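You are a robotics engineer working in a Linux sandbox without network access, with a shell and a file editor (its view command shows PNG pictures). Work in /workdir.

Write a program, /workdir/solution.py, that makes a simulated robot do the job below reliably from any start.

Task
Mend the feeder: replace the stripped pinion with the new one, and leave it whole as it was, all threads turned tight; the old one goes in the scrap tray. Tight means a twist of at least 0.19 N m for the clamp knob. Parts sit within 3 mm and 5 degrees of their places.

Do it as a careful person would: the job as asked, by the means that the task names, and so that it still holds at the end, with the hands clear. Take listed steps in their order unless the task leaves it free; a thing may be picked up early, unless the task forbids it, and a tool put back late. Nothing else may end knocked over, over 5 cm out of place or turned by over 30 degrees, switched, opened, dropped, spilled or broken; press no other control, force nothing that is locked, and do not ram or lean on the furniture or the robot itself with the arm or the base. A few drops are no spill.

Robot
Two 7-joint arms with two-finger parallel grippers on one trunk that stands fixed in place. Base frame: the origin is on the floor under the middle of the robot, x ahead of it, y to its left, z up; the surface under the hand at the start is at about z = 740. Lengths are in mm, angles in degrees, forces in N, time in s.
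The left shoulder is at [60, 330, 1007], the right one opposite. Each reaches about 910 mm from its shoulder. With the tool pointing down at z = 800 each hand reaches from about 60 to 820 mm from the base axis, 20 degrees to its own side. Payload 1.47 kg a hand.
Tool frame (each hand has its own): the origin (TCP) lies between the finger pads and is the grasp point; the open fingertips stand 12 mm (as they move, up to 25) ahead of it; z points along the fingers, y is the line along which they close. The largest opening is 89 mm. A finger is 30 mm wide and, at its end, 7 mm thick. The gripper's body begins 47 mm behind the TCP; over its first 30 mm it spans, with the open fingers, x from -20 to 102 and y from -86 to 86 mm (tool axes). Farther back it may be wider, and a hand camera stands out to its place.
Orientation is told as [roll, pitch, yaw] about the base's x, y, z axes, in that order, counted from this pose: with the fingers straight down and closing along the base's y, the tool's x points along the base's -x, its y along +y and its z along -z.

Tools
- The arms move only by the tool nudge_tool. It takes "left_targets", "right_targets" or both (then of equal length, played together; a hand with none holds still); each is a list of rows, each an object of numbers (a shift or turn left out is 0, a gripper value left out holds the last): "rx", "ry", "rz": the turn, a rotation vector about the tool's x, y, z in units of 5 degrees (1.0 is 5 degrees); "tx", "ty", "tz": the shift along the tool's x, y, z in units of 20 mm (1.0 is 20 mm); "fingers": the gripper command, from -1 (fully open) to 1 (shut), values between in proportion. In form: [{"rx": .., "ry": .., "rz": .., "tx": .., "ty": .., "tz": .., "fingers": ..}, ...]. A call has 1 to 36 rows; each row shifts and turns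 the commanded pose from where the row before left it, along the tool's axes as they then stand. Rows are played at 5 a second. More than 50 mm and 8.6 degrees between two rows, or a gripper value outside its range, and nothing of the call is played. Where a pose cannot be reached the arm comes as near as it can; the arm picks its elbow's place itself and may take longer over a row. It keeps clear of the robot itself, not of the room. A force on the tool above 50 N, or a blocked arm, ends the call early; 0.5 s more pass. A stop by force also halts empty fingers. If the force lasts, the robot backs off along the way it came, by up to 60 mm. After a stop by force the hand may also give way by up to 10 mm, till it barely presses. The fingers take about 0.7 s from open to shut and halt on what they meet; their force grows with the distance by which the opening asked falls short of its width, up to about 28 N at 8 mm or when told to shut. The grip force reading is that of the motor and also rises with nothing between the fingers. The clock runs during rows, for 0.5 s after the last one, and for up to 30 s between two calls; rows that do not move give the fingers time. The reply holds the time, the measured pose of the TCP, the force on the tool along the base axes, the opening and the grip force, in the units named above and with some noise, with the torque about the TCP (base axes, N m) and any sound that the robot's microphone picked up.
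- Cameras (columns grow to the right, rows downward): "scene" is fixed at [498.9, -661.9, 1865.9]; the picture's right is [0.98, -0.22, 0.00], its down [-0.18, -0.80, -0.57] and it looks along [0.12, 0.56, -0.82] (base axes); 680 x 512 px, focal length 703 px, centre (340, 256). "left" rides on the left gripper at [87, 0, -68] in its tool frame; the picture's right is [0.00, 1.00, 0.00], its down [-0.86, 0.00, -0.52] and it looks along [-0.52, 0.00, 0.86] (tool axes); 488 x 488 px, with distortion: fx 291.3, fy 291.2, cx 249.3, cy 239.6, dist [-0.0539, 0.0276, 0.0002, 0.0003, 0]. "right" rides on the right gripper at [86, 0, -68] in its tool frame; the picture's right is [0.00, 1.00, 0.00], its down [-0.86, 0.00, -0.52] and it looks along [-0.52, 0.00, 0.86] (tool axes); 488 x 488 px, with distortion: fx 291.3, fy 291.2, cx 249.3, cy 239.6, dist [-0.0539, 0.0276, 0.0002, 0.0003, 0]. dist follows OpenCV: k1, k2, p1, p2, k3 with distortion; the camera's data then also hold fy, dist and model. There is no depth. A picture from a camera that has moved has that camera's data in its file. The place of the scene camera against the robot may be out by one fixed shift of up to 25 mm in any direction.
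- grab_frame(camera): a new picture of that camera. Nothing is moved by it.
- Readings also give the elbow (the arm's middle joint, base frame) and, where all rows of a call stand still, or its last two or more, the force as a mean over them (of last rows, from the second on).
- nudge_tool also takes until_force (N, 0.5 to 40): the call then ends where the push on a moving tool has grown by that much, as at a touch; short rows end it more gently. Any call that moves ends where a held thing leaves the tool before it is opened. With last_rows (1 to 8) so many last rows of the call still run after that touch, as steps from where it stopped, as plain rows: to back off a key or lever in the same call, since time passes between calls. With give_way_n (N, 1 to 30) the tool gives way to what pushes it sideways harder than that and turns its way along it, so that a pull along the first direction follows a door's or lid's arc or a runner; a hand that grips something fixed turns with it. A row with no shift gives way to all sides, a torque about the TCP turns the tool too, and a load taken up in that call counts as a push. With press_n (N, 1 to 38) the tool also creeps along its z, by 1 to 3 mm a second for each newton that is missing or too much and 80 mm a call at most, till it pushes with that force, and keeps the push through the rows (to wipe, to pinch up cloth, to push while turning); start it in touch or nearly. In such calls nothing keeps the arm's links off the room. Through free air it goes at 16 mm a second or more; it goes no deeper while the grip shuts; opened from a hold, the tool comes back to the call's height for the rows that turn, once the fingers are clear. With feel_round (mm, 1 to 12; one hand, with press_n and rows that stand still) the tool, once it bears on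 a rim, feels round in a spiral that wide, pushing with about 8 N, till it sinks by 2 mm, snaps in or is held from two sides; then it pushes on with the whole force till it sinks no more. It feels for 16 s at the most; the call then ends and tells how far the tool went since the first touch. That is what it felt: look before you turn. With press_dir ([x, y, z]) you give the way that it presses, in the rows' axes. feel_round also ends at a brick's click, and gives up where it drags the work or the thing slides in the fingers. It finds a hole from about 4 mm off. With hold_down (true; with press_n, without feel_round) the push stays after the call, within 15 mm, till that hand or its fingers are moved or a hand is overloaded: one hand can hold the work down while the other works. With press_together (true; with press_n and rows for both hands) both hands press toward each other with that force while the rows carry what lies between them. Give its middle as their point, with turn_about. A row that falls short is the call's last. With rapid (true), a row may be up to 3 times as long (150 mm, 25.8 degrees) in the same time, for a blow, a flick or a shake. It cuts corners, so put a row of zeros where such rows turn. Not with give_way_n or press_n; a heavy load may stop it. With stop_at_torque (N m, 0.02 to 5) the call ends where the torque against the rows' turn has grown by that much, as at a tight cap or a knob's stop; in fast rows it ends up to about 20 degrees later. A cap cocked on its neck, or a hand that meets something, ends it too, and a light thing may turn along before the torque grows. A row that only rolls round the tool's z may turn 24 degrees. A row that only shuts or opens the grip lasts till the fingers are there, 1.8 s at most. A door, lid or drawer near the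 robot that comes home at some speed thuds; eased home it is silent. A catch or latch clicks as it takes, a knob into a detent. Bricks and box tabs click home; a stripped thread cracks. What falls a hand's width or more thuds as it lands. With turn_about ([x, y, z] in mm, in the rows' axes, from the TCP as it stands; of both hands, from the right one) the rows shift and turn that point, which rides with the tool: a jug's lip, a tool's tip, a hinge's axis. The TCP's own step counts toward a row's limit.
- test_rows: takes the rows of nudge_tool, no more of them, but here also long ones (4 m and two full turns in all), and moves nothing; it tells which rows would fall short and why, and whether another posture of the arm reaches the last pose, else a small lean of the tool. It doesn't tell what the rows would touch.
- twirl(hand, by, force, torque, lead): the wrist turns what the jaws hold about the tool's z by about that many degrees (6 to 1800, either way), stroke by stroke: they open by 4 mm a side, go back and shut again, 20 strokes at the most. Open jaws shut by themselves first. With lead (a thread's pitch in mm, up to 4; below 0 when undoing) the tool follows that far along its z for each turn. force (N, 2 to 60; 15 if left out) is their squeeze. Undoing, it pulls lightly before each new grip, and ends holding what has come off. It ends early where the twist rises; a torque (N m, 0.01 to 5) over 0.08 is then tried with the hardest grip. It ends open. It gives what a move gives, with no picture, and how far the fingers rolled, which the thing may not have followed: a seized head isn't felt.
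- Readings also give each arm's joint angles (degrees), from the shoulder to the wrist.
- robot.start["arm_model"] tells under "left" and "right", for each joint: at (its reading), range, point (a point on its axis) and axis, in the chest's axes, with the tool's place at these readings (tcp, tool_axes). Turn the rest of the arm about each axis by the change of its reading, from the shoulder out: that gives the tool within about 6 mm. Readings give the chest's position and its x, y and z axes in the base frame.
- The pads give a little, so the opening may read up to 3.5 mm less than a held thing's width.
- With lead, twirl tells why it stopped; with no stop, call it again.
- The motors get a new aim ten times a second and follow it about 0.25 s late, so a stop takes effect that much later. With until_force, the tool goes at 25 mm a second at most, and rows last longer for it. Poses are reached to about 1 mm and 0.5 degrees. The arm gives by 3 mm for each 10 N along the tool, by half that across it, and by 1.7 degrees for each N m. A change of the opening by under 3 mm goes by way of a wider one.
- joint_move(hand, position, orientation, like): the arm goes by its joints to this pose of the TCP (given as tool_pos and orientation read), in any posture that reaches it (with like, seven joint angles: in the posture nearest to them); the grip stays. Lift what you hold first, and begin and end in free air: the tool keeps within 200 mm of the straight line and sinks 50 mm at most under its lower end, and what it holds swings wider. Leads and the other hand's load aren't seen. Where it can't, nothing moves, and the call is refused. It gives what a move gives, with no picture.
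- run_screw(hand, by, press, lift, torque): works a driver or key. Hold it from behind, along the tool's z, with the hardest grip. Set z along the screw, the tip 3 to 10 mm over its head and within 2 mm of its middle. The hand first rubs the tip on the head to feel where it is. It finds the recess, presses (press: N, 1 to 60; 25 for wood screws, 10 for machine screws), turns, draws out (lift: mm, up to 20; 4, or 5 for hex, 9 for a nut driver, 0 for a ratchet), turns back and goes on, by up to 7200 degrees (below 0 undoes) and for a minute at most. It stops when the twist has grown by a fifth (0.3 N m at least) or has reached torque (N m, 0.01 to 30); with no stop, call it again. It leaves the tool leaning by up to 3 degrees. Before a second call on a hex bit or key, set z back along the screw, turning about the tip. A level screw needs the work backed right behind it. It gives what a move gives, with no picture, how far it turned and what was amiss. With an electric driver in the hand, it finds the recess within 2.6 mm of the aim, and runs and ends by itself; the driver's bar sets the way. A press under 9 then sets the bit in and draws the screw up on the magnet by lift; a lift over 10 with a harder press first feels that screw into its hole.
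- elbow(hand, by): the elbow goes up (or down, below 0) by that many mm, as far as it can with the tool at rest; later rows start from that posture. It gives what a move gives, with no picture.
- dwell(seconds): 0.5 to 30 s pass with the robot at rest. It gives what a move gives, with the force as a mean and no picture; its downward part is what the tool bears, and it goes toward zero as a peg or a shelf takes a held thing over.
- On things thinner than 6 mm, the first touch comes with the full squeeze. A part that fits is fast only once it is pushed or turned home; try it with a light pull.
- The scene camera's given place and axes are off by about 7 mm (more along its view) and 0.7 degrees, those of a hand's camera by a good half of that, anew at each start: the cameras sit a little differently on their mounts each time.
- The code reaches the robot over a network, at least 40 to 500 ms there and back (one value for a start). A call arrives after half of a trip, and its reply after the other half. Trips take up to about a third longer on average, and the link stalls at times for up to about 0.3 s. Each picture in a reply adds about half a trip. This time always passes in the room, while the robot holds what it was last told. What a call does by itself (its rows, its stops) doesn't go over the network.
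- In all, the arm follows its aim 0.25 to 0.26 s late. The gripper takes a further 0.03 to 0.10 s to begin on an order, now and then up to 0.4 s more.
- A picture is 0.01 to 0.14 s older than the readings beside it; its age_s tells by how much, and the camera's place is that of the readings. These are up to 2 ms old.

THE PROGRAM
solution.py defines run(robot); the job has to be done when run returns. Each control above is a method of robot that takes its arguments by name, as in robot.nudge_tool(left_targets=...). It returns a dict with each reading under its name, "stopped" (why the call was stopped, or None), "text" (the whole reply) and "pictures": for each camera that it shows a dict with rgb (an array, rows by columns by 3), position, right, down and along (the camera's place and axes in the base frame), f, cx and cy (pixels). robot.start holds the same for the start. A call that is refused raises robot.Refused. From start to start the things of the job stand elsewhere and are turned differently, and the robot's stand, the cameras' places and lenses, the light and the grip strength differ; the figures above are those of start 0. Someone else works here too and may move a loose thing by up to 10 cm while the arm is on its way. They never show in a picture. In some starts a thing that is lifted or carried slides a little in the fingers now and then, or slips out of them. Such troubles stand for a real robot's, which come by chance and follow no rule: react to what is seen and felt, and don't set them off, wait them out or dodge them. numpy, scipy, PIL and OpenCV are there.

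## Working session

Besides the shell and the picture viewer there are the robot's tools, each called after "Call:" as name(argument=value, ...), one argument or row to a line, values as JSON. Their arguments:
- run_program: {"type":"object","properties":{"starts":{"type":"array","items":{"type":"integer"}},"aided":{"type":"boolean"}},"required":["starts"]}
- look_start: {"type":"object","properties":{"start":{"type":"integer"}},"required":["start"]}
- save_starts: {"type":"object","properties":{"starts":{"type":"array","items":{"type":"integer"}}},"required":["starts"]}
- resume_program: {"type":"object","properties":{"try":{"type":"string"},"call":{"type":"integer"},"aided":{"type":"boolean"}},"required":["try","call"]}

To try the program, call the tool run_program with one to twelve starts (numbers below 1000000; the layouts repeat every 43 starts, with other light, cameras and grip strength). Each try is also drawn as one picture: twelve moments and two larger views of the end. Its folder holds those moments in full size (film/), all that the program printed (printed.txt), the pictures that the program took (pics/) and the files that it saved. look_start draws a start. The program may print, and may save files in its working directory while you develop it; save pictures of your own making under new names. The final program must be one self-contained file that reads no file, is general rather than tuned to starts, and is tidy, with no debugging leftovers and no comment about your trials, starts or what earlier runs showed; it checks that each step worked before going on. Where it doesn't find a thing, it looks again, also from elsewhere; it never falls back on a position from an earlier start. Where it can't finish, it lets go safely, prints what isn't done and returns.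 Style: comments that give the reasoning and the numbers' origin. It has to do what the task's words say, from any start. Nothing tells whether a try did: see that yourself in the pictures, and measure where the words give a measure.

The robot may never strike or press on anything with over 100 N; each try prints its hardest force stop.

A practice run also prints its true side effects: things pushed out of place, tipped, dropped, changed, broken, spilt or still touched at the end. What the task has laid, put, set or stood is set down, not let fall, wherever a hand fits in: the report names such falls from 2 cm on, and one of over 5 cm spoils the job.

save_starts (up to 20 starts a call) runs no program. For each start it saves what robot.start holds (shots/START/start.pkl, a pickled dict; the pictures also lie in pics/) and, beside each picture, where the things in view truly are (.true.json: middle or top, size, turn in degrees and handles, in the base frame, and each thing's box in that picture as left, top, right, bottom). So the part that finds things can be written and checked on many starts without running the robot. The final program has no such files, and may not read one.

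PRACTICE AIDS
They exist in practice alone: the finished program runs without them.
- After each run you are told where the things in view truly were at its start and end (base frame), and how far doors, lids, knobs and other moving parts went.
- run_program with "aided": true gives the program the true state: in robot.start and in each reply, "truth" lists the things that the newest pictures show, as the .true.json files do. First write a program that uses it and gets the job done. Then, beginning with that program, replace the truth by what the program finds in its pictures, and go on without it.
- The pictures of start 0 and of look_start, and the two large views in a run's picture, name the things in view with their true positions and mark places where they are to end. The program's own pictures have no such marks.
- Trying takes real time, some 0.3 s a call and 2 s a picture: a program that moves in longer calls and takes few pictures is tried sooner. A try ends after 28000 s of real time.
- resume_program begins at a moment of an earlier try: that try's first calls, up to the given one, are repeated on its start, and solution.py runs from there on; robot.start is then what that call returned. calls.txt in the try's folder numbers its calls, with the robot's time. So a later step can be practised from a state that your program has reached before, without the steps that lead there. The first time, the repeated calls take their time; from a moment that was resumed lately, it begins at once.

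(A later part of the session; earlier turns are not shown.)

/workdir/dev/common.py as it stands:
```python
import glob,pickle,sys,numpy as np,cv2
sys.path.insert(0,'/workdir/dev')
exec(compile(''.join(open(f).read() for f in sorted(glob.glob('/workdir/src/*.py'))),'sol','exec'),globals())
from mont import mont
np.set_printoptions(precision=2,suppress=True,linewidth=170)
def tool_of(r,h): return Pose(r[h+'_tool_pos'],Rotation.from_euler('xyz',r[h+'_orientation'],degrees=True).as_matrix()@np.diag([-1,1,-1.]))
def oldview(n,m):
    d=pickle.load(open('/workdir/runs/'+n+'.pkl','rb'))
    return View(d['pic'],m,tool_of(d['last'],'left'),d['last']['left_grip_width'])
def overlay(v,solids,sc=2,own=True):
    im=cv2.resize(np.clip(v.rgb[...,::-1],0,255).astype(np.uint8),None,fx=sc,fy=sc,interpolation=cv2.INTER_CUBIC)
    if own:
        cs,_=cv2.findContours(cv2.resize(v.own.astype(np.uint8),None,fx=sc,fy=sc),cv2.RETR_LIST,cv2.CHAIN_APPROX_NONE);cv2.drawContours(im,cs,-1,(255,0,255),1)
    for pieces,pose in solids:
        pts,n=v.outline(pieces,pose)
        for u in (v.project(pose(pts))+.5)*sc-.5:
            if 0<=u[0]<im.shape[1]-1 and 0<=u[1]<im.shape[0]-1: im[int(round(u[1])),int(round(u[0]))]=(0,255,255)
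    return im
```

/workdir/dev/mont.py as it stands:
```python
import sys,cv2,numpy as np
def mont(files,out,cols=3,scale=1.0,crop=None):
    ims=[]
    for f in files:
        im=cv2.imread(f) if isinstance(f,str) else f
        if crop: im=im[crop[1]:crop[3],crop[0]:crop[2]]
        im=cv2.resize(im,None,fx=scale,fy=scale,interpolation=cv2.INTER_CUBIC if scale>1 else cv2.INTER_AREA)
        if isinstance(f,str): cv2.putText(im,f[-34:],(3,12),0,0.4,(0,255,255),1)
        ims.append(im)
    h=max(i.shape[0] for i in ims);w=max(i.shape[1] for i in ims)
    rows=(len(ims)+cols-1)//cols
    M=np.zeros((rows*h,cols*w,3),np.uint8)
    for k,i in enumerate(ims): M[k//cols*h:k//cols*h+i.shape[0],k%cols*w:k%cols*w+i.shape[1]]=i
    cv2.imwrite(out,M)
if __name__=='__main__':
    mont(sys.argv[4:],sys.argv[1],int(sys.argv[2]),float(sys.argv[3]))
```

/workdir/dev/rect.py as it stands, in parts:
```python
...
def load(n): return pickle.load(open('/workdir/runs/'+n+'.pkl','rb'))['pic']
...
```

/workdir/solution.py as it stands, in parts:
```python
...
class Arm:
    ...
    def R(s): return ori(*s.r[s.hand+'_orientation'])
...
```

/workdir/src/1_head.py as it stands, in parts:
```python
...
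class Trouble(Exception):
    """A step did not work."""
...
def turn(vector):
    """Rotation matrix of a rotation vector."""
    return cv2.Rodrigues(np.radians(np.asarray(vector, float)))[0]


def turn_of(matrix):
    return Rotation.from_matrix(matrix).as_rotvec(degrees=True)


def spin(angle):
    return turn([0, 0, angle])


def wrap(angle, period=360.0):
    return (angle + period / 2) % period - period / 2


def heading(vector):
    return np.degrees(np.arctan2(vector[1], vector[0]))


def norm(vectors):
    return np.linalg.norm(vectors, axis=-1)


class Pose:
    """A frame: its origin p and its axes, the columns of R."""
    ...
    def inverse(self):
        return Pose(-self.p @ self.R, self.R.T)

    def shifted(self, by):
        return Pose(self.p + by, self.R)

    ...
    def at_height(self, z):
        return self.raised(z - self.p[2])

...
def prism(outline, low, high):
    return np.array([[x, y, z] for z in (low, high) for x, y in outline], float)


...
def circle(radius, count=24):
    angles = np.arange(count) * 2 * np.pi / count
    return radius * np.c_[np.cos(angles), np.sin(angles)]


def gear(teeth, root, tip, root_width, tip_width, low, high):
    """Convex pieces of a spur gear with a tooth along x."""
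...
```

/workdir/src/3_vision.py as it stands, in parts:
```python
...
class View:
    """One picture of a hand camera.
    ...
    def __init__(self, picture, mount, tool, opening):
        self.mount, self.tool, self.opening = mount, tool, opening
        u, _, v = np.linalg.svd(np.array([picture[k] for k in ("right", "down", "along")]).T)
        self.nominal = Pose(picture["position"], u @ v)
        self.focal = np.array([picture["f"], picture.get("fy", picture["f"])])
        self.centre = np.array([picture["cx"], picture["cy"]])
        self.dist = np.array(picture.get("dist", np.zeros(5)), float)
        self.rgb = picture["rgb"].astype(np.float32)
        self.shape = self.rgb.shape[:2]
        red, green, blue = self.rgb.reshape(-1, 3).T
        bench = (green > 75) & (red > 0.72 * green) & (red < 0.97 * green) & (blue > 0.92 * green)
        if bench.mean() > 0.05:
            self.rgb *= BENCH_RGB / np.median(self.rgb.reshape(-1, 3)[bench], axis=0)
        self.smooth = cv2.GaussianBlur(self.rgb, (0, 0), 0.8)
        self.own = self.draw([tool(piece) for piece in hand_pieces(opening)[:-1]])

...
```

View /workdir/dev/m1.png

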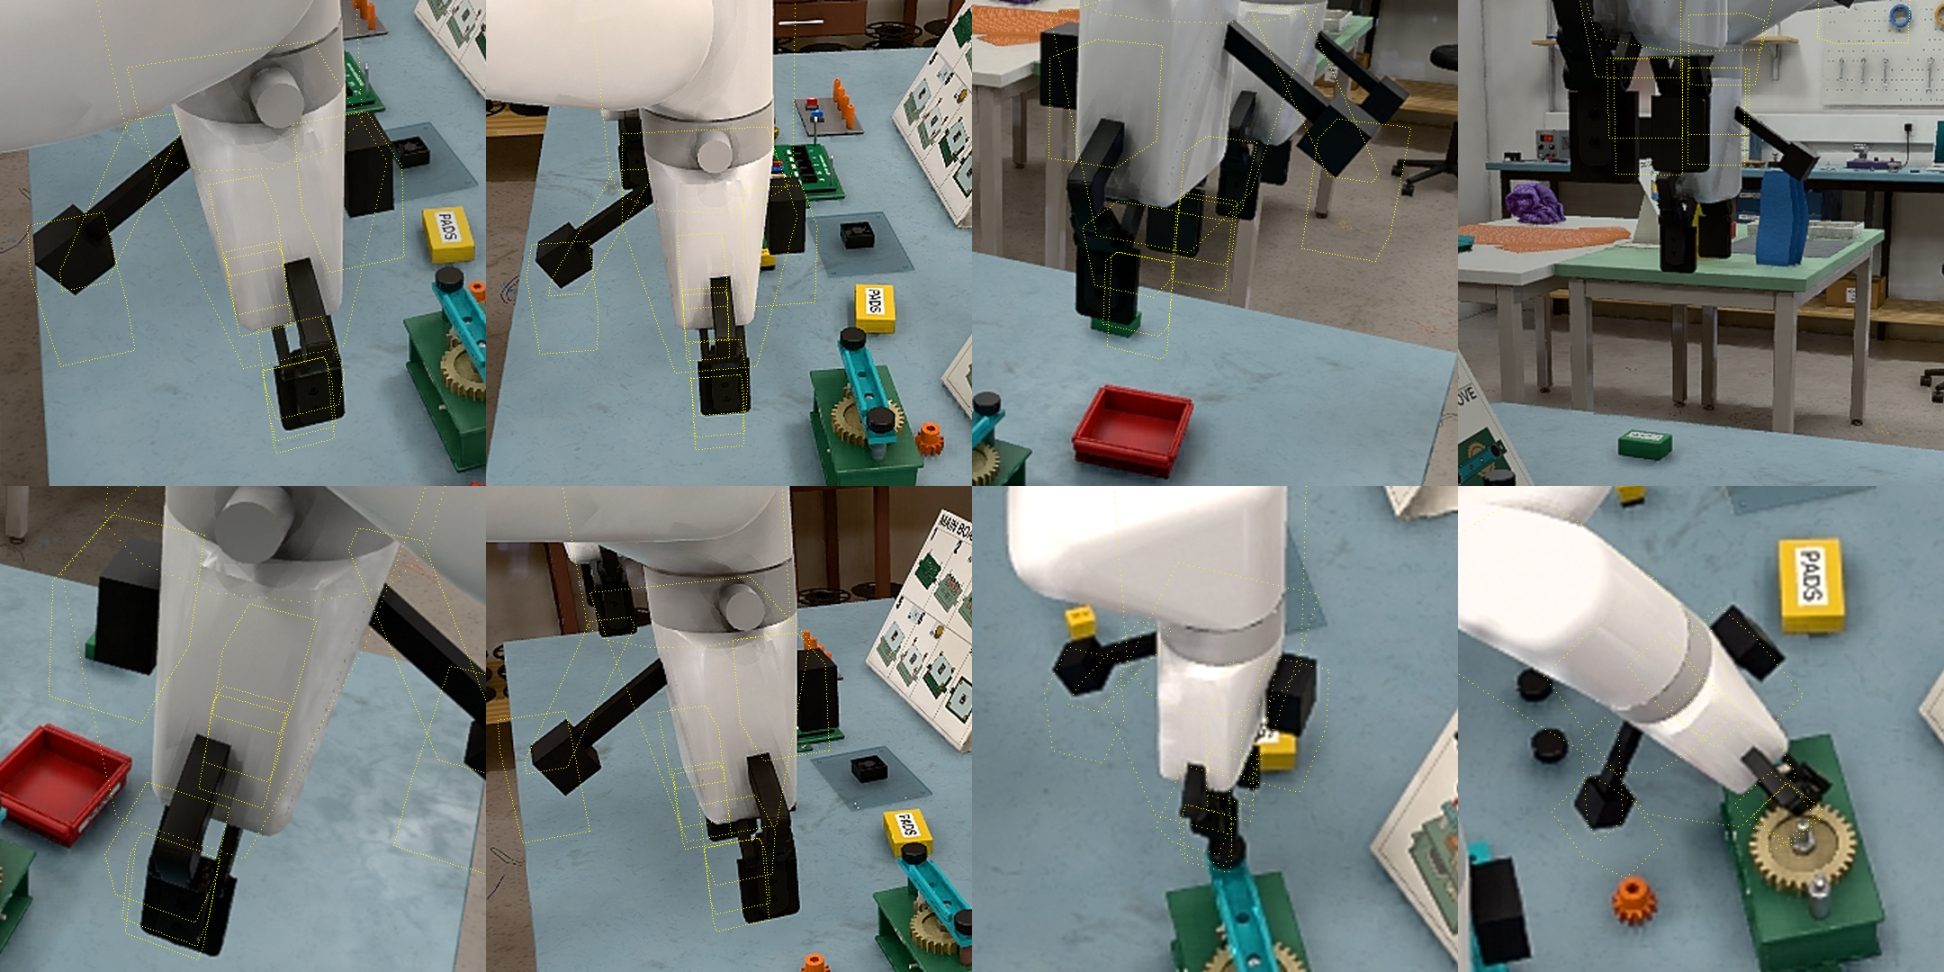

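```bash
cd /workdir; cat > src/2_models.py <<'E'
def surface(pieces, spacing=7.0):
    """Points that fill convex pieces, for tests of clearance."""
    points = [np.linspace(a, b, int(norm(b - a) / spacing) + 2)
              for piece in pieces for a, b in itertools.combinations(piece, 2)]
    points = np.concatenate(list(pieces) + points)
    return points[np.unique(np.round(points / spacing), axis=0, return_index=True)[1]]


class Block:
    """An obstacle: the box round some points of a frame."""

    def __init__(self, pose, points):
        low, high = np.min(points, 0), np.max(points, 0)
        self.local, self.half = (pose @ Pose((low + high) / 2)).inverse(), (high - low) / 2

    def distance(self, points):
        out = abs(self.local(points)) - self.half
        return norm(np.maximum(out, 0)) + np.minimum(out.max(-1), 0)


# ---------------------------------------------------------------- models

TIP = 25.0    # fingertips ahead of the TCP, at openings up to 34 mm


def finger_pieces(opening):
    """Convex pieces of both fingers in the tool frame."""
    tip = np.interp(opening, [34, 45, 60, 89], [TIP, 23.7, 21.3, 12])
    inner = opening / 2
    finger = [box((-15, 15), (inner, inner + 7), (tip - 50, tip)),
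              box((-15, 15), (inner, inner + 13), (tip - 50, tip - 18)),
              np.r_[box((-15, 15), (inner + 1, inner + 22), (tip - 44,)),
                    box((-15, 15), (inner + 1, 60 + 0.3 * opening), (-68,))]]
    return finger + [piece * [1, -1, 1] for piece in finger]


# Gripper body, wrist, the box on its back, the camera and its bracket.
HAND = surface([np.r_[box((-21, 21), (-42, 42), (-47,)), box((-42, 42), (-52, 52), (-160,))],
                prism(circle(58, 8), -310, -160), box((-60, -25), (-28, 28), (-145, -82)),
                box((72, 116), (-18, 18), (-105, -57)),
                np.r_[box((75, 100), (-8, 8), (-90,)), box((30, 50), (-8, 8), (-150,))]], 12.0)

# The feeder's frame lies on the bench under its middle, x from the wheel towards the pinion.
DECK = 58.0           # top of the deck, where the pinion sits
POSTS = 88.0          # shoulders of the posts, where the bridge sits
CLAMP = 95.0          # top of the bridge's plate, where the knobs sit
STUDS = (66.0, -66.0)
SHAFT = 30.0
AXLE = -17.25         # 47.25 from the shaft: 12 and 30 teeth of module 2.25
HOUSING = [box((-79, 79), (-41.5, 41.5), (54, 57.7)), box((-74.6, 74.6), (-41.7, 41.7), (0, 3)),
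           box((-72, 72), (-38, 38), (2, 55))]
WHEEL = gear(30, 31.3, 35.5, 4.3, 1.7, 59.2, 70.1)

# The frame of a loose part lies in the middle of its underside.
PINION = gear(12, 11.2, 15.2, 3.5, 1.7, 0, 12) + [prism(circle(9.5), 0, 26)]
KNOB = [np.r_[prism(circle(13.1), 5, 15), prism(circle(12), 5, 16)], prism(circle(7.5, 12), 0, 6)]
BRIDGE = [box((-79, 79), (-13, 13), (0, 7))] + [box((-47.5, 47.5), (9 * s, 13 * s), (0, 16)) for s in (-1, 1)]
TRAY = [box((-55, 55), (-50, 50), (0, 30))]
CARD = box((0, 150), (-210, 210), (0, 305))     # the leaflet and its prop, from its foot
CARD_LEAN = 27.0


E
sed -i 's/hand_pieces(opening)\[:-1\]/finger_pieces(opening)/' src/3_vision.py
cat > src/4_arm.py <<'E'
# ---------------------------------------------------------------- arms

FINGERS_DOWN = np.diag([-1.0, 1.0, -1.0])
WIDE = 89.0
YAWS = np.arange(45, 300, 15)     # of the left hand, within the range of its last joint; the right's are mirrored


def tool_pose(p, yaw, lean=(0, 0, 0)):
    """Fingers down, turned by yaw, then leant about a level axis."""
    return Pose(p, turn(lean) @ spin(yaw) @ FINGERS_DOWN)


def lean_of(axis):
    """The shortest turn from straight up to this axis."""
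    side = np.cross(UP, axis)
    return side / (norm(side) + 1e-12) * np.degrees(np.arctan2(norm(side), axis[2]))


class Link:
    """The robot and its latest readings."""

    def __init__(self, robot):
        self.robot, self.readings = robot, robot.start

    def call(self, control, **arguments):
        try:
            reply = getattr(self.robot, control)(**arguments)
        except self.robot.Refused as refusal:
            raise Trouble(f"{control} was refused: {refusal}")
        if "left_tool_pos" in reply:
            self.readings = reply
        return reply


class Arm:
    def __init__(self, link, side):
        self.link, self.side = link, side
        self.sign = 1 if side == "left" else -1
        start = link.robot.start
        self.shoulder = np.array([60.0, 330.0 * self.sign, start["chest position"][2]])
        self.mount = np.zeros(6)

    def read(self, name):
        return np.array(self.link.readings[f"{self.side}_{name}"], float)

    @property
    def tool(self):
        turned = Rotation.from_euler("xyz", self.read("orientation"), degrees=True).as_matrix()
        return Pose(self.read("tool_pos"), turned @ FINGERS_DOWN)

    @property
    def opening(self):
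        return float(self.read("grip_width"))

    def coordinates(self, pose=None):
        """Place, lean and yaw of a pose (or the present one), the yaw wound as the last joint is."""
        middle = self.sign * (175 + (0 if pose else self.read("joint angles")[6]))
        pose = pose or self.tool
        lean = lean_of(-pose.R[:, 2])
        yaw = heading((turn(-lean) @ pose.R @ FINGERS_DOWN)[:, 0])
        return np.r_[pose.p, lean, middle + wrap(yaw - middle)]

    def stretch(self, pose):
        """Distance from shoulder to wrist as a share of the straight arm (298 + 351 mm).

        The wrist lies 247 mm behind the TCP and 76 mm aside, towards the shoulder.
        """
        x, y, z = pose.inverse()(self.shoulder)
        return np.hypot(np.hypot(x, y) - 76, z + 247) / 649

    def reaches(self, pose):
        return 0.4 < self.stretch(pose) < 0.975 and 38 <= self.sign * self.coordinates(pose)[6] <= 300

    def play(self, rows, **options):
        """Plays rows; tells why they were stopped, if they were."""
        for first in range(0, len(rows), 36):
            reply = self.link.call("nudge_tool", **{f"{self.side}_targets": rows[first:first + 36]}, **options)
            if reply["stopped"]:
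                return reply["stopped"]
            if "out of reach" in reply["text"]:
                return "out of reach"
        return None

    def rows(self, poses, step):
        """Rows that lead straight from pose to pose, by at most step mm and 8 degrees each."""
        rows, here = [], self.tool
        for pose in poses:
            change = here.inverse() @ pose
            twist = turn_of(change.R)
            count = int(max(norm(change.p) / step, norm(twist) / 8)) + 1
            for k in range(count):
                values = np.r_[change.p @ turn(twist * k / count) / 20, twist / 5] / count
                rows.append(dict(zip(("tx", "ty", "tz", "rx", "ry", "rz"), values.tolist())))
            here = pose
        return rows

    def move(self, *poses, step=30.0, **options):
        return self.play(self.rows(poses, step), **options)

    def settle(self, pose, within=0.5):
        """The joints move in jumps of about a millimetre but are read finely: aim again until near."""
        for attempt in range(14):
            here = self.tool
            gap, twist = pose.p - here.p, turn_of(here.R.T @ pose.R)
            if max(norm(gap[:2]), 0.6 * abs(gap[2]), norm(twist)) < within * max(1, attempt / 7):
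                break
            self.move(Pose(here.p + 0.6 * gap, here.R @ turn(0.5 * twist)))

    def grip(self, opening):
        self.play([{"fingers": float(1 - 2 * opening / WIDE)}])

    def rest(self, seconds=0.5):
        """Stands still and gives the mean force on the tool."""
        self.link.call("dwell", seconds=seconds)
        return self.read("contact_force")

    def look(self):
        self.rest()      # so that the picture and the readings tell of the same pose
        return self.view(self.link.call("grab_frame", camera=self.side))

    def view(self, reply):
        return View(reply["pictures"][self.side], self.mount, self.tool, self.opening)


E
cat > dev/debug.py <<'E'


# ======== DEV ONLY ========
import builtins, pickle, time, traceback
_S = dict(n=0, k=0, truth=None, t0=time.time(), t=0)
np.set_printoptions(precision=2, suppress=True, linewidth=200)
def note(*a):
    with open('log.txt', 'a') as f: builtins.print('[%d %.0fs]' % (_S['n'], _S['t']), *a, file=f)
    with open('trace.txt', 'a') as f: builtins.print('##', *a, file=f)
def print(*a):
    builtins.print(*a); note('PRINT', *a)
def tru(key):
    return [(t['centre'], t['yaw'], t['tilt']) for t in (_S['truth'] or []) if 'centre' in t and key in t['name']]
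_call = Link.call
def _logged(self, control, **k):
    r = _call(self, control, **k); _S['n'] += 1; _S['t'] = r.get('time', _S['t'])
    if control == 'grab_frame' and r.get('truth') is not None: _S['truth'] = r['truth']
    h = k.get('hand') or k.get('camera') or ('left' if 'left_targets' in k else 'right' if 'right_targets' in k else _S.get('h', 'left'))
    if h != 'scene': _S['h'] = h
    ex = [l for l in r['text'].split('\n') if not l.startswith(('left_', 'right_', 'time', 'chest', 'left joints allow', 'right joints allow', 'taken'))]
    o = {a: (len(b) if a.endswith('targets') else b) for a, b in k.items() if a not in ('hand', 'camera')}
    o = ' '.join('%s=%s' % (a.split('_')[-1][:4], b) for a, b in o.items())
    with open('trace.txt', 'a') as f:
        if 'time' in r:
            builtins.print(_S['n'], r['time'], control[:5], h[0], o, *[str(r[h + '_' + q]).replace(' ', '') for q in ('tool_pos', 'orientation', 'contact_force', 'ft_torque', 'grip_width', 'grip_force')], 'J', [round(j) for j in r[h + '_joint angles']], ' / '.join(ex).split('; the commanded')[0][:400], file=f)
        else: builtins.print(_S['n'], 'pic', h, 'v%03d' % _S['k'], file=f)
    if any(w in r['text'] for w in ('sound', 'out of reach', 'left the', 'blocked')): note('EVENT', ' / '.join(ex)[:300])
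    return r
Link.call = _logged
_view = Arm.view
def _saved(self, reply):
    p = dict(reply['pictures'][self.side]); name = 'v%03d' % _S['k']; _S['k'] += 1
    cv2.imwrite(name + '.png', p.pop('rgb')[..., ::-1])
    pickle.dump(dict(pic=p, side=self.side, mount=self.mount.copy(), tool=(self.tool.p, self.tool.R), opening=self.opening, truth=reply.get('truth'), n=_S['n']), open(name + '.pkl', 'wb'))
    v = _view(self, reply); v.name = name
    return v
Arm.view = _saved
_run = run
def run(robot):
    try: _run(robot)
    except Exception: note(traceback.format_exc()); raise
    finally: note('real time', round(time.time() - _S['t0']), 'cpu', round(time.process_time()), 'pics', _S['k'])
E
cat >> dev/common.py <<'E'
def rundir(r): return glob.glob('/workdir/runs/%03d_*'%r)[0]
def loadv(r,k,m=None):
    b=rundir(r)+'/v%03d'%k;d=pickle.load(open(b+'.pkl','rb'));d['pic']['rgb']=cv2.imread(b+'.png')[...,::-1].copy()
    v=View(d['pic'],d['mount'] if m is None else m,Pose(*d['tool']),d['opening']);v.side=d['side'];v.truth=d['truth'];v.name='v%03d'%k;v.pic=d['pic']
    return v
def note(*a): print(*a)
E
cat > dev/exp.py <<'E'
def run(robot):
    link=Link(robot);arms=[Arm(link,s) for s in('left','right')]
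    F=np.array([t for t in robot.start['truth'] if t['name']=='gear bridge'][0]['centre'])*[1,1,0]
    def go(a,pose):
        c0,c1=a.coordinates(),a.coordinates(pose)
        n=int(max(norm(c1[:3]-c0[:3])/30,abs(c1[6]-c0[6])/7))+1
        a.move(*[tool_pose(c[:3],c[6],c[3:6]) for c in np.linspace(c0,c1,n+1)[1:]],step=40)
    for a in arms: a.view(robot.start)
    for a in arms: go(a,tool_pose([330,a.sign*330,1030],a.sign*90))
    for a in arms:
        s=a.sign
        go(a,tool_pose(F+[-30,s*70,980],s*90));a.look()
        for off,yaw,lean in [([0,s*25,900],90,0),([-25,s*25,900],180,0),([0,s*10,915],270,0),([-20,s*20,895],135,25),([-10,s*30,895],45,0)]:
            u=F-a.shoulder;u[2]=0;u/=norm(u)
            p=tool_pose(F+off,s*yaw,np.cross(u,UP)*lean)
            while a.stretch(p)>0.97: p=p.shifted(-5*u)
            go(a,p);a.look()
        go(a,a.tool.at_height(980))
        go(a,tool_pose([330,a.sign*330,1030],a.sign*90))
E
cat > dev/build.sh <<'E'
cd /workdir; cat src/*.py $1 dev/debug.py > solution.py; python3 -m py_compile solution.py
E
sh dev/build.sh dev/exp.py
```

```text
(no output)
```

Call:
run_program(
  starts=[5,7,14,20,30,9],
  aided=true,
)

```text
start 5: the program ran to its end; ended at 70 s after 42 calls; force stops 0; side effects: none; picture: runs/010_start5/film.png
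truly, at the start (base frame, mm): new pinion middle [782.0, 30.0, 753.0], turned 51.0 degrees; gear bridge middle [655.0, -50.0, 836.0], turned -90.0 degrees; clamp knob middle [655.0, 16.0, 843.0], turned -90.0 degrees; clamp knob middle [655.0, -116.0, 843.0], turned -90.0 degrees; stripped pinion middle [655.0, -20.0, 811.0], turned -90.0 degrees; scrap tray top [548.0, -148.0, 744.0], turned -78.0 degrees; scrap tray middle [548.0, -148.0, 755.0], turned -78.0 degrees
truly, at the end (base frame, mm): new pinion middle [782.0, 30.0, 753.0], turned 51.0 degrees; gear bridge middle [655.0, -50.0, 836.0], turned -90.0 degrees; clamp knob middle [655.0, 16.0, 843.0], turned -90.0 degrees; clamp knob middle [655.0, -116.0, 843.0], turned -90.0 degrees; stripped pinion middle [655.0, -20.0, 811.0], turned -90.0 degrees; scrap tray top [548.0, -148.0, 744.0], turned -78.0 degrees; yellow relay middle [605.0, 345.0, 753.0], turned -84.0 degrees; terminal block middle [605.0, 405.0, 751.0], turned -94.0 degrees; scrap tray middle [548.0, -148.0, 755.0], turned -78.0 degrees; terminal block middle [605.0, 460.0, 751.0], turned -85.0 degrees

start 7: the program ran to its end; ended at 73 s after 42 calls; force stops 0; side effects: none; picture: runs/010_start7/film.png
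truly, at the start (base frame, mm): new pinion middle [437.0, -86.0, 753.0], turned 99.0 degrees; gear bridge middle [605.0, -50.0, 836.0], turned -90.0 degrees; clamp knob middle [605.0, 16.0, 843.0], turned -90.0 degrees; clamp knob middle [605.0, -116.0, 843.0], turned -90.0 degrees; stripped pinion middle [605.0, -20.0, 811.0], turned -90.0 degrees; scrap tray top [543.0, -251.0, 744.0], turned -73.0 degrees; scrap tray middle [543.0, -251.0, 755.0], turned -73.0 degrees; leaflet middle [772.0, -118.0, 873.0], turned -87.0 degrees; clip packet middle [635.0, -510.0, 751.0], turned -1.0 degrees
truly, at the end (base frame, mm): new pinion middle [437.0, -86.0, 753.0], turned 99.0 degrees; gear bridge middle [605.0, -50.0, 836.0], turned -90.0 degrees; clamp knob middle [605.0, 16.0, 843.0], turned -90.0 degrees; clamp knob middle [605.0, -116.0, 843.0], turned -90.0 degrees; stripped pinion middle [605.0, -20.0, 811.0], turned -90.0 degrees; scrap tray top [543.0, -251.0, 744.0], turned -73.0 degrees; yellow relay middle [555.0, 345.0, 753.0], turned -84.0 degrees; scrap tray middle [543.0, -251.0, 755.0], turned -73.0 degrees

start 14: the program ran to its end; ended at 91 s after 43 calls; force stops 0; side effects: none; picture: runs/010_start14/film.png
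truly, at the start (base frame, mm): new pinion middle [727.0, 186.0, 753.0], turned 131.0 degrees; gear bridge middle [655.0, 100.0, 836.0], turned -90.0 degrees; clamp knob middle [655.0, 166.0, 843.0], turned -90.0 degrees; clamp knob middle [655.0, 34.0, 843.0], turned -90.0 degrees; stripped pinion middle [655.0, 130.0, 811.0], turned -90.0 degrees; scrap tray top [526.0, -34.0, 744.0], turned -96.0 degrees; scrap tray middle [526.0, -34.0, 755.0], turned -96.0 degrees; yellow relay middle [605.0, 495.0, 753.0], turned -84.0 degrees; pad packet middle [725.0, 360.0, 751.0], turned -100.0 degrees; terminal block middle [605.0, 555.0, 751.0], turned -94.0 degrees; terminal block middle [605.0, 610.0, 751.0], turned -85.0 degrees; fan cover middle [740.0, 545.0, 752.0], turned -88.0 degrees
truly, at the end (base frame, mm): new pinion middle [727.0, 186.0, 753.0], turned 131.0 degrees; gear bridge middle [655.0, 100.0, 836.0], turned -90.0 degrees; clamp knob middle [655.0, 166.0, 843.0], turned -90.0 degrees; clamp knob middle [655.0, 34.0, 843.0], turned -90.0 degrees; stripped pinion middle [655.0, 130.0, 811.0], turned -90.0 degrees; scrap tray top [526.0, -34.0, 744.0], turned -96.0 degrees; yellow relay middle [605.0, 495.0, 753.0], turned -84.0 degrees

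start 20: the program ran to its end; ended at 79 s after 42 calls; force stops 0; side effects: none; picture: runs/010_start20/film.png
truly, at the start (base frame, mm): new pinion middle [510.0, -137.0, 753.0], turned -115.0 degrees; gear bridge middle [605.0, -50.0, 836.0], turned -90.0 degrees; clamp knob middle [605.0, 16.0, 843.0], turned -90.0 degrees; clamp knob middle [605.0, -116.0, 843.0], turned -90.0 degrees; stripped pinion middle [605.0, -20.0, 811.0], turned -90.0 degrees; scrap tray top [552.0, -272.0, 744.0], turned -118.0 degrees; scrap tray middle [552.0, -272.0, 755.0], turned -118.0 degrees
truly, at the end (base frame, mm): new pinion middle [510.0, -137.0, 753.0], turned -115.0 degrees; gear bridge middle [605.0, -50.0, 836.0], turned -90.0 degrees; clamp knob middle [605.0, 16.0, 843.0], turned -90.0 degrees; clamp knob middle [605.0, -116.0, 843.0], turned -90.0 degrees; stripped pinion middle [605.0, -20.0, 811.0], turned -90.0 degrees; scrap tray top [552.0, -272.0, 744.0], turned -118.0 degrees; yellow relay middle [555.0, 345.0, 753.0], turned -84.0 degrees; scrap tray middle [552.0, -272.0, 755.0], turned -118.0 degrees; terminal block middle [555.0, 405.0, 751.0], turned -94.0 degrees; clip packet middle [635.0, -510.0, 751.0], turned -1.0 degrees

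start 30: the program ran to its end; ended at 71 s after 42 calls; force stops 0; side effects: none; picture: runs/010_start30/film.png
truly, at the start (base frame, mm): new pinion middle [679.0, 107.0, 753.0], turned -145.0 degrees; gear bridge middle [605.0, 100.0, 836.0], turned -90.0 degrees; clamp knob middle [605.0, 166.0, 843.0], turned -90.0 degrees; clamp knob middle [605.0, 34.0, 843.0], turned -90.0 degrees; stripped pinion middle [605.0, 130.0, 811.0], turned -90.0 degrees; scrap tray top [469.0, -34.0, 744.0], turned -99.0 degrees; scrap tray middle [469.0, -34.0, 755.0], turned -99.0 degrees; pad packet middle [675.0, 360.0, 751.0], turned -100.0 degrees; yellow relay middle [555.0, 495.0, 753.0], turned -84.0 degrees; clip packet middle [635.0, -360.0, 751.0], turned -1.0 degrees
truly, at the end (base frame, mm): new pinion middle [679.0, 107.0, 753.0], turned -145.0 degrees; gear bridge middle [605.0, 100.0, 836.0], turned -90.0 degrees; clamp knob middle [605.0, 166.0, 843.0], turned -90.0 degrees; clamp knob middle [605.0, 34.0, 843.0], turned -90.0 degrees; stripped pinion middle [605.0, 130.0, 811.0], turned -90.0 degrees; scrap tray top [469.0, -34.0, 744.0], turned -99.0 degrees; yellow relay middle [555.0, 495.0, 753.0], turned -84.0 degrees; clip packet middle [635.0, -360.0, 751.0], turned -1.0 degrees; terminal block middle [555.0, 555.0, 751.0], turned -94.0 degrees; scrap tray middle [469.0, -34.0, 755.0], turned -99.0 degrees; pad packet middle [675.0, 360.0, 751.0], turned -100.0 degrees

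start 9: the program ran to its end; ended at 76 s after 42 calls; force stops 0; side effects: none; picture: runs/010_start9/film.png
truly, at the start (base frame, mm): new pinion middle [737.0, -169.0, 753.0], turned 31.0 degrees; gear bridge middle [605.0, -100.0, 836.0], turned -90.0 degrees; clamp knob middle [605.0, -34.0, 843.0], turned -90.0 degrees; clamp knob middle [605.0, -166.0, 843.0], turned -90.0 degrees; stripped pinion middle [605.0, -70.0, 811.0], turned -90.0 degrees; scrap tray top [620.0, -304.0, 744.0], turned -102.0 degrees; yellow relay middle [555.0, 295.0, 753.0], turned -84.0 degrees; scrap tray middle [620.0, -304.0, 755.0], turned -102.0 degrees; pad packet middle [675.0, 160.0, 751.0], turned -100.0 degrees
truly, at the end (base frame, mm): new pinion middle [737.0, -169.0, 753.0], turned 31.0 degrees; gear bridge middle [605.0, -100.0, 836.0], turned -90.0 degrees; clamp knob middle [605.0, -34.0, 843.0], turned -90.0 degrees; clamp knob middle [605.0, -166.0, 843.0], turned -90.0 degrees; stripped pinion middle [605.0, -70.0, 811.0], turned -90.0 degrees; scrap tray top [620.0, -304.0, 744.0], turned -102.0 degrees; yellow relay middle [555.0, 295.0, 753.0], turned -84.0 degrees; scrap tray middle [620.0, -304.0, 755.0], turned -102.0 degrees
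```

```bash
cd /workdir; cat runs/01[0-9]*/log.txt; grep dwell runs/010*/trace.txt | cut -c1-200
```

```text
[43 91s] real time 55 cpu 1 pics 14
[42 79s] real time 50 cpu 1 pics 14
[42 71s] real time 45 cpu 1 pics 14
[42 70s] real time 44 cpu 1 pics 14
[42 73s] real time 46 cpu 1 pics 14
[42 76s] real time 47 cpu 1 pics 14
runs/010_start14/trace.txt:5 17.8 dwell l seco=0.5 [622.9,171.2,980.0] [0.0,-0.1,89.9] [0.1,0.0,0.5] [-0.03,0.01,0.03] 88.9 0.1 J [2, 23, 18, 86, -7, 72, -70] 
runs/010_start14/trace.txt:8 21.5 dwell l seco=0.5 [656.3,122.9,900.4] [0.1,-0.1,89.9] [0.0,-0.6,0.0] [0.02,0.01,0.02] 88.9 0.2 J [7, 36, 17, 79, -11, 67, -65] 
runs/010_start14/trace.txt:11 26.9 dwell l seco=0.5 [629.2,125.3,899.3] [0.3,0.0,-179.9] [-0.4,0.5,-0.2] [-0.02,0.03,0.01] 88.9 0.0 J [18, 29, 2, 88, -1, 62, 20] 
runs/010_start14/trace.txt:14 32.4 dwell l seco=0.5 [656.2,109.6,915.7] [0.1,0.1,-90.2] [0.2,-0.5,0.0] [0.01,0.0,0.02] 88.9 0.2 J [29, 36, -13, 76, 8, 69, 106] 
runs/010_start14/trace.txt:17 39.2 dwell l seco=0.5 [634.4,121.2,894.7] [-10.7,22.6,132.9] [0.8,-0.6,0.1] [0.01,-0.02,0.01] 88.9 0.1 J [10, 18, 10, 116, -6, 21, -21] 
runs/010_start14/trace.txt:20 44.7 dwell l seco=0.5 [644.7,129.7,894.8] [0.0,0.3,45.1] [-0.6,-0.1,0.0] [-0.01,-0.01,0.0] 88.9 0.1 J [0, 35, 26, 84, -16, 65, -107] 
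runs/010_start14/trace.txt:25 56.4 dwell r seco=0.5 [625.4,30.5,984.4] [0.1,-0.1,-90.0] [-0.3,-0.8,0.0] [-0.01,-0.01,0.01] 88.9 0.0 J [27, 47, 13, 46, -10, 88, -54] 
runs/010_start14/trace.txt:28 59.9 dwell r seco=0.5 [625.2,54.4,899.0] [-0.1,0.3,-90.0] [-0.4,0.0,-1.3] [0.01,-0.02,-0.03] 88.9 0.1 J [27, 50, 13, 55, -10, 76, -52] 
runs/010_start14/trace.txt:31 66.3 dwell r seco=0.5 [622.6,68.6,900.3] [0.0,0.0,-179.8] [0.1,0.1,0.0] [0.02,0.0,0.0] 88.9 0.0 J [36, 52, -1, 51, 1, 77, 35] 
runs/010_start14/trace.txt:34 71.7 dwell r seco=0.5 [617.9,63.5,914.4] [-0.2,0.1,89.7] [0.1,0.3,-1.2] [0.02,0.04,0.0] 88.9 0.0 J [43, 50, -16, 54, 12, 78, 121] 
runs/010_start14/trace.txt:37 78.5 dwell r seco=0.5 [635.8,79.9,895.7] [4.1,24.6,-134.0] [-0.1,0.4,-0.8] [0.0,0.05,0.0] 88.9 0.0 J [28, 35, 9, 90, -8, 30, -4] 
runs/010_start14/trace.txt:40 83.9 dwell r seco=0.5 [628.0,59.0,894.0] [0.1,0.2,-45.4] [0.0,0.3,-0.5] [-0.02,0.01,0.01] 88.9 0.1 J [23, 53, 24, 52, -20, 78, -92] 
runs/010_start20/trace.txt:4 11.7 dwell l seco=0.5 [576.9,18.5,979.5] [0.0,0.0,89.9] [-0.3,-0.7,0.4] [0.03,0.01,-0.01] 88.9 0.0 J [25, 27, 8, 80, -4, 74, -57] 
runs/010_start20/trace.txt:7 15.1 dwell l seco=0.5 [605.0,-23.4,899.5] [0.0,0.0,89.9] [0.1,1.3,0.0] [-0.03,-0.01,0.0] 88.9 0.1 J [27, 40, 8, 72, -6, 69, -54] 
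runs/010_start20/trace.txt:10 20.4 dwell l seco=0.5 [579.5,-24.2,900.2] [-0.2,-0.1,-179.7] [-0.6,-0.7,0.4] [-0.02,-0.01,0.0] 88.9 0.1 J [39, 35, -6, 80, 4, 66, 32] 
runs/010_start20/trace.txt:13 25.6 dwell l seco=0.5 [605.4,-40.2,914.8] [0.0,-0.1,-90.1] [-0.5,-0.3,-0.5] [0.01,0.0,0.0] 88.9 0.1 J [46, 43, -20, 66, 14, 73, 117] 
runs/010_start20/trace.txt:16 32.3 dwell l seco=0.5 [585.5,-30.9,894.1] [-4.9,24.7,134.1] [0.0,-0.4,1.0] [-0.06,-0.02,0.01] 88.9 0.0 J [33, 22, 2, 110, -2, 22, -9] 
runs/010_start20/trace.txt:19 37.5 dwell l seco=0.5 [593.6,-19.8,894.3] [0.0,0.2,44.7] [-0.5,0.2,0.1] [-0.01,-0.02,0.05] 88.9 0.1 J [20, 38, 19, 77, -12, 67, -95] 
runs/010_start20/trace.txt:24 47.7 dwell r seco=0.5 [574.9,-117.4,978.5] [0.0,-0.1,-90.1] [0.3,-0.1,0.0] [0.01,0.0,0.02] 88.7 0.1 J [52, 20, -35, 94, 12, 70, -75] 
runs/010_start20/trace.txt:27 51.2 dwell r seco=0.5 [604.4,-75.4,900.3] [0.0,0.2,-89.7] [0.0,-0.1,0.4] [0.01,0.04,-0.04] 88.7 0.1 J [49, 32, -30, 89, 17, 64, -76] 
runs/010_start20/trace.txt:30 56.5 dwell r seco=0.5 [579.6,-75.8,901.2] [0.0,0.1,179.7] [0.3,0.1,0.3] [-0.04,0.0,0.02] 88.7 0.0 J [64, 33, -48, 95, 26, 64, 10] 
runs/010_start20/trace.txt:33 61.8 dwell r seco=0.5 [605.0,-59.6,915.3] [0.2,0.2,90.4] [0.0,-0.1,-0.2] [-0.02,0.05,0.04] 88.7 0.0 J [68, 45, -61, 83, 40, 75, 94] 
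runs/010_start20/trace.txt:36 68.6 dwell r seco=0.5 [585.0,-70.1,895.0] [8.3,24.0,-133.5] [0.2,-0.8,0.4] [-0.03,-0.01,0.0] 88.7 0.1 J [67, 18, -40, 122, 29, 21, -39] 
runs/010_start20/trace.txt:39 73.8 dwell r seco=0.5 [595.4,-79.7,895.6] [-0.1,0.5,-45.1] [-0.4,0.3,0.1] [0.0,0.02,-0.01] 88.7 0.1 J [44, 29, -24, 92, 14, 62, -118] 
runs/010_start30/trace.txt:4 10.3 dwell l seco=0.5 [575.5,170.9,980.4] [0.0,0.1,89.9] [-0.3,-1.2,0.6] [0.02,-0.01,-0.03] 88.7 0.1 J [50, 16, -37, 98, 10, 69, -80] 
runs/010_start30/trace.txt:7 13.1 dwell l seco=0.5 [605.2,126.2,898.8] [0.0,0.1,89.9] [-0.6,-0.7,-0.8] [0.02,0.02,-0.02] 88.7 0.0 J [48, 29, -34, 95, 18, 62, -81] 
runs/010_start30/trace.txt:10 17.7 dwell l seco=0.5 [580.1,123.9,901.0] [-0.1,0.1,-179.9] [-0.7,-0.2,0.2] [0.02,0.03,0.02] 88.7 0.0 J [65, 30, -51, 100, 26, 62, 5] 
runs/010_start30/trace.txt:13 22.3 dwell l seco=0.5 [604.9,110.3,915.3] [0.1,0.2,-89.6] [-1.0,-0.5,-0.2] [0.02,0.0,0.01] 88.7 0.0 J [69, 43, -65, 90, 40, 73, 88] 
runs/010_start30/trace.txt:16 28.3 dwell l seco=0.5 [585.8,120.7,894.1] [-9.7,23.0,133.0] [0.4,-0.6,-0.2] [-0.01,-0.01,-0.06] 88.7 0.0 J [64, 14, -42, 126, 27, 20, -43] 
runs/010_start30/trace.txt:19 32.9 dwell l seco=0.5 [594.1,129.5,895.0] [0.0,0.0,44.8] [-0.5,-0.1,-0.8] [-0.02,-0.01,0.0] 88.7 0.1 J [45, 26, -29, 98, 14, 60, -124] 
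runs/010_start30/trace.txt:24 42.2 dwell r seco=0.5 [574.2,28.7,978.2] [-0.1,0.2,-90.2] [0.3,0.4,0.0] [0.02,0.04,-0.01] 88.6 0.0 J [23, 33, 18, 71, -10, 77, -50] 
runs/010_start30/trace.txt:27 45.0 dwell r seco=0.5 [604.3,76.9,901.1] [0.0,0.0,-89.8] [0.9,0.8,-0.1] [0.03,0.01,0.0] 88.6 0.0 J [28, 49, 16, 57, -13, 75, -48] 
runs/010_start30/trace.txt:30 49.6 dwell r seco=0.5 [579.9,74.8,900.9] [-0.1,-0.1,-179.9] [0.3,-0.6,-0.3] [-0.01,0.0,-0.03] 88.6 0.1 J [37, 42, 2, 68, -1, 70, 38] 
runs/010_start30/trace.txt:33 54.2 dwell r seco=0.5 [602.0,86.5,914.9] [0.1,0.1,90.0] [0.4,0.5,0.2] [-0.01,-0.03,0.01] 88.6 0.0 J [44, 50, -13, 52, 10, 79, 123] 
runs/010_start30/trace.txt:36 60.2 dwell r seco=0.5 [585.3,80.5,894.2] [3.3,25.0,-134.2] [0.1,-0.4,0.8] [0.02,0.01,0.0] 88.6 0.0 J [28, 27, 11, 102, -10, 26, 0] 
runs/010_start30/trace.txt:39 64.9 dwell r seco=0.5 [593.5,69.7,894.8] [0.1,-0.1,-45.0] [-0.1,-0.3,-0.9] [0.0,0.02,0.01] 88.6 0.0 J [21, 47, 27, 65, -20, 73, -89] 
runs/010_start5/trace.txt:4 11.1 dwell l seco=0.5 [626.1,22.5,980.9] [0.1,0.2,89.9] [0.9,-0.1,-0.1] [0.02,0.0,0.02] 88.8 0.1 J [24, 37, 7, 63, -4, 80, -60] 
runs/010_start5/trace.txt:7 13.8 dwell l seco=0.5 [651.2,-24.7,899.2] [0.1,-0.2,90.4] [0.3,0.1,0.7] [0.0,0.02,-0.03] 88.8 0.0 J [28, 52, 6, 51, -5, 78, -57] 
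runs/010_start5/trace.txt:10 18.2 dwell l seco=0.5 [629.3,-24.7,900.9] [0.0,0.1,179.5] [0.3,0.0,0.2] [-0.03,0.03,-0.01] 88.8 0.1 J [36, 45, -8, 62, 6, 72, 29] 
runs/010_start5/trace.txt:13 22.7 dwell l seco=0.5 [642.2,-31.2,915.0] [0.0,0.0,-90.0] [0.2,-0.5,-0.4] [-0.02,-0.02,0.03] 88.8 0.1 J [42, 51, -21, 52, 17, 79, 115] 
runs/010_start5/trace.txt:16 28.7 dwell l seco=0.5 [634.9,-30.9,895.1] [-5.6,24.6,134.3] [0.5,0.6,0.2] [-0.02,0.05,-0.01] 88.8 0.0 J [31, 29, 1, 99, -1, 26, -12] 
runs/010_start5/trace.txt:19 33.1 dwell l seco=0.5 [645.3,-20.1,895.0] [0.2,0.3,45.1] [-0.7,0.0,-0.4] [0.02,-0.01,-0.02] 88.8 0.1 J [22, 50, 18, 56, -14, 76, -98] 
runs/010_start5/trace.txt:24 42.7 dwell r seco=0.5 [624.9,-119.9,979.7] [-0.1,0.2,-90.0] [0.1,-0.5,0.0] [0.02,0.01,-0.01] 88.7 0.0 J [47, 30, -36, 79, 18, 76, -80] 
runs/010_start5/trace.txt:27 45.5 dwell r seco=0.5 [654.0,-75.0,899.1] [-0.1,0.2,-90.0] [0.6,-0.6,-0.3] [-0.02,0.01,0.01] 88.7 0.1 J [44, 43, -31, 73, 22, 71, -78] 
runs/010_start5/trace.txt:30 50.0 dwell r seco=0.5 [631.6,-76.8,900.9] [0.2,0.0,-179.8] [-0.6,0.4,-0.3] [-0.01,0.01,0.04] 88.7 0.1 J [57, 44, -49, 80, 33, 72, 6] 
runs/010_start5/trace.txt:33 54.4 dwell r seco=0.5 [654.1,-59.2,915.5] [0.1,0.1,89.6] [0.0,0.3,-0.5] [0.0,0.01,0.0] 88.7 0.1 J [57, 55, -60, 66, 46, 82, 94] 
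runs/010_start5/trace.txt:36 60.2 dwell r seco=0.5 [636.5,-70.4,895.0] [8.9,23.6,-132.9] [0.7,0.5,-0.1] [0.02,0.02,0.01] 88.7 0.0 J [63, 28, -41, 110, 38, 28, -47] 
runs/010_start5/trace.txt:39 64.7 dwell r seco=0.5 [644.2,-80.0,895.4] [0.1,-0.1,-45.1] [0.3,-0.1,-0.1] [0.0,-0.01,-0.04] 88.7 0.1 J [42, 39, -27, 78, 18, 67, -122] 
runs/010_start7/trace.txt:4 11.6 dwell l seco=0.5 [574.1,21.4,982.3] [-0.2,0.1,89.9] [0.1,-0.6,-0.2] [-0.01,-0.01,0.03] 88.9 0.0 J [32, 25, -2, 81, 1, 74, -60] 
runs/010_start7/trace.txt:7 14.5 dwell l seco=0.5 [605.1,-24.4,899.2] [0.1,-0.1,90.4] [0.1,0.6,0.2] [-0.02,0.0,-0.01] 88.9 0.0 J [34, 40, -1, 72, 1, 69, -57] 
runs/010_start7/trace.txt:10 19.3 dwell l seco=0.5 [581.2,-26.8,900.7] [0.2,0.0,179.8] [0.6,0.1,0.3] [-0.03,0.0,0.0] 88.9 0.1 J [47, 36, -17, 79, 11, 66, 28] 
runs/010_start7/trace.txt:13 24.0 dwell l seco=0.5 [605.1,-38.8,915.5] [0.1,-0.1,-89.9] [0.8,-0.8,0.4] [0.0,0.01,-0.01] 88.9 0.1 J [54, 45, -33, 66, 23, 75, 113] 
runs/010_start7/trace.txt:16 30.1 dwell l seco=0.5 [584.8,-31.2,895.3] [-4.9,24.3,133.9] [0.0,0.6,-0.7] [-0.01,0.01,-0.02] 88.9 0.1 J [43, 22, -9, 110, 8, 23, -16] 
runs/010_start7/trace.txt:19 35.0 dwell l seco=0.5 [594.8,-19.0,895.1] [0.0,0.1,44.9] [-0.3,0.9,0.0] [0.05,0.01,0.01] 88.9 0.0 J [29, 37, 6, 77, -4, 66, -100] 
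runs/010_start7/trace.txt:24 44.4 dwell r seco=0.5 [576.0,-121.9,981.6] [0.2,0.1,-89.9] [0.2,-0.4,0.3] [-0.01,0.02,-0.02] 89.0 0.0 J [58, 21, -42, 94, 14, 71, -78] 
runs/010_start7/trace.txt:27 47.4 dwell r seco=0.5 [604.4,-75.2,898.3] [-0.1,-0.1,-90.0] [-0.7,-0.7,-0.5] [0.03,0.01,-0.03] 89.0 0.1 J [53, 34, -36, 89, 21, 65, -78] 
runs/010_start7/trace.txt:30 52.2 dwell r seco=0.5 [579.4,-73.8,900.4] [0.1,0.2,-180.0] [0.0,-0.3,-0.3] [0.01,-0.04,-0.03] 89.0 0.0 J [70, 36, -55, 95, 32, 66, 6] 
runs/010_start7/trace.txt:33 56.9 dwell r seco=0.5 [605.8,-60.0,914.3] [0.1,-0.1,90.0] [0.6,0.9,0.8] [-0.02,0.03,0.0] 89.0 0.1 J [70, 49, -66, 83, 45, 78, 91] 
runs/010_start7/trace.txt:36 63.0 dwell r seco=0.5 [584.0,-70.1,895.0] [8.2,23.7,-133.4] [0.3,-0.1,1.3] [-0.02,0.01,-0.01] 89.0 0.1 J [74, 20, -48, 121, 35, 23, -44] 
runs/010_start7/trace.txt:39 67.9 dwell r seco=0.5 [596.2,-79.6,895.2] [-0.1,0.2,-45.1] [0.6,-0.4,-0.4] [0.01,0.01,0.0] 89.0 0.1 J [50, 31, -31, 92, 18, 62, -121] 
runs/010_start9/trace.txt:4 11.8 dwell l seco=0.5 [575.8,-30.3,977.3] [0.1,-0.1,89.9] [0.6,-0.3,0.2] [0.0,0.02,-0.02] 88.9 0.1 J [34, 33, 2, 70, -1, 77, -55] 
runs/010_start9/trace.txt:7 15.0 dwell l seco=0.5 [603.7,-74.4,897.3] [-0.1,-0.1,90.4] [0.8,-0.2,-0.1] [-0.02,0.02,0.03] 88.9 0.1 J [35, 47, 2, 59, -2, 74, -52] 
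runs/010_start9/trace.txt:10 19.9 dwell l seco=0.5 [580.1,-74.2,900.6] [0.2,-0.1,179.8] [0.4,0.7,0.5] [0.01,-0.03,0.0] 88.9 0.1 J [46, 42, -14, 68, 10, 71, 33] 
runs/010_start9/trace.txt:13 24.9 dwell l seco=0.5 [599.8,-86.3,915.6] [-0.1,0.0,-89.9] [-0.5,-0.3,0.4] [-0.01,0.02,0.01] 88.9 0.1 J [51, 51, -27, 53, 21, 80, 119] 
runs/010_start9/trace.txt:16 31.3 dwell l seco=0.5 [586.1,-80.4,895.1] [-3.3,24.5,134.0] [0.4,-0.1,0.1] [0.0,-0.02,-0.01] 88.9 0.1 J [42, 27, -4, 102, 4, 26, -10] 
runs/010_start9/trace.txt:19 36.4 dwell l seco=0.5 [593.8,-69.5,895.0] [-0.1,0.1,45.0] [-0.2,-1.5,-0.4] [0.01,-0.02,0.02] 88.9 0.0 J [30, 44, 11, 65, -8, 71, -94] 
runs/010_start9/trace.txt:24 46.6 dwell r seco=0.5 [575.9,-171.7,981.2] [-0.2,0.3,-90.0] [0.9,0.5,-0.4] [-0.03,0.01,0.02] 88.8 0.1 J [50, 16, -38, 98, 11, 70, -80] 
runs/010_start9/trace.txt:27 49.8 dwell r seco=0.5 [604.3,-125.1,896.5] [0.1,-0.1,-90.0] [-0.3,0.0,0.1] [-0.01,0.01,-0.01] 88.8 0.0 J [49, 29, -35, 95, 18, 61, -81] 
runs/010_start9/trace.txt:30 54.8 dwell r seco=0.5 [580.4,-125.3,902.8] [0.0,0.1,180.0] [0.1,-0.5,-0.3] [-0.02,-0.02,0.04] 88.8 0.1 J [66, 30, -53, 100, 27, 63, 4] 
runs/010_start9/trace.txt:33 59.8 dwell r seco=0.5 [604.7,-110.5,914.5] [0.0,0.2,90.0] [-0.4,-0.8,0.3] [-0.05,-0.01,-0.01] 88.8 0.0 J [69, 44, -65, 90, 41, 73, 88] 
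runs/010_start9/trace.txt:36 66.1 dwell r seco=0.5 [584.2,-117.5,894.4] [9.9,23.2,-133.2] [0.6,0.0,-0.7] [0.01,-0.03,-0.02] 88.8 0.1 J [68, 15, -45, 126, 28, 20, -43] 
runs/010_start9/trace.txt:39 71.1 dwell r seco=0.5 [595.1,-133.4,895.2] [-0.1,0.1,-44.8] [-0.5,-0.1,0.3] [0.0,-0.04,0.03] 88.8 0.0 J [47, 26, -31, 98, 16, 60, -125] 
```

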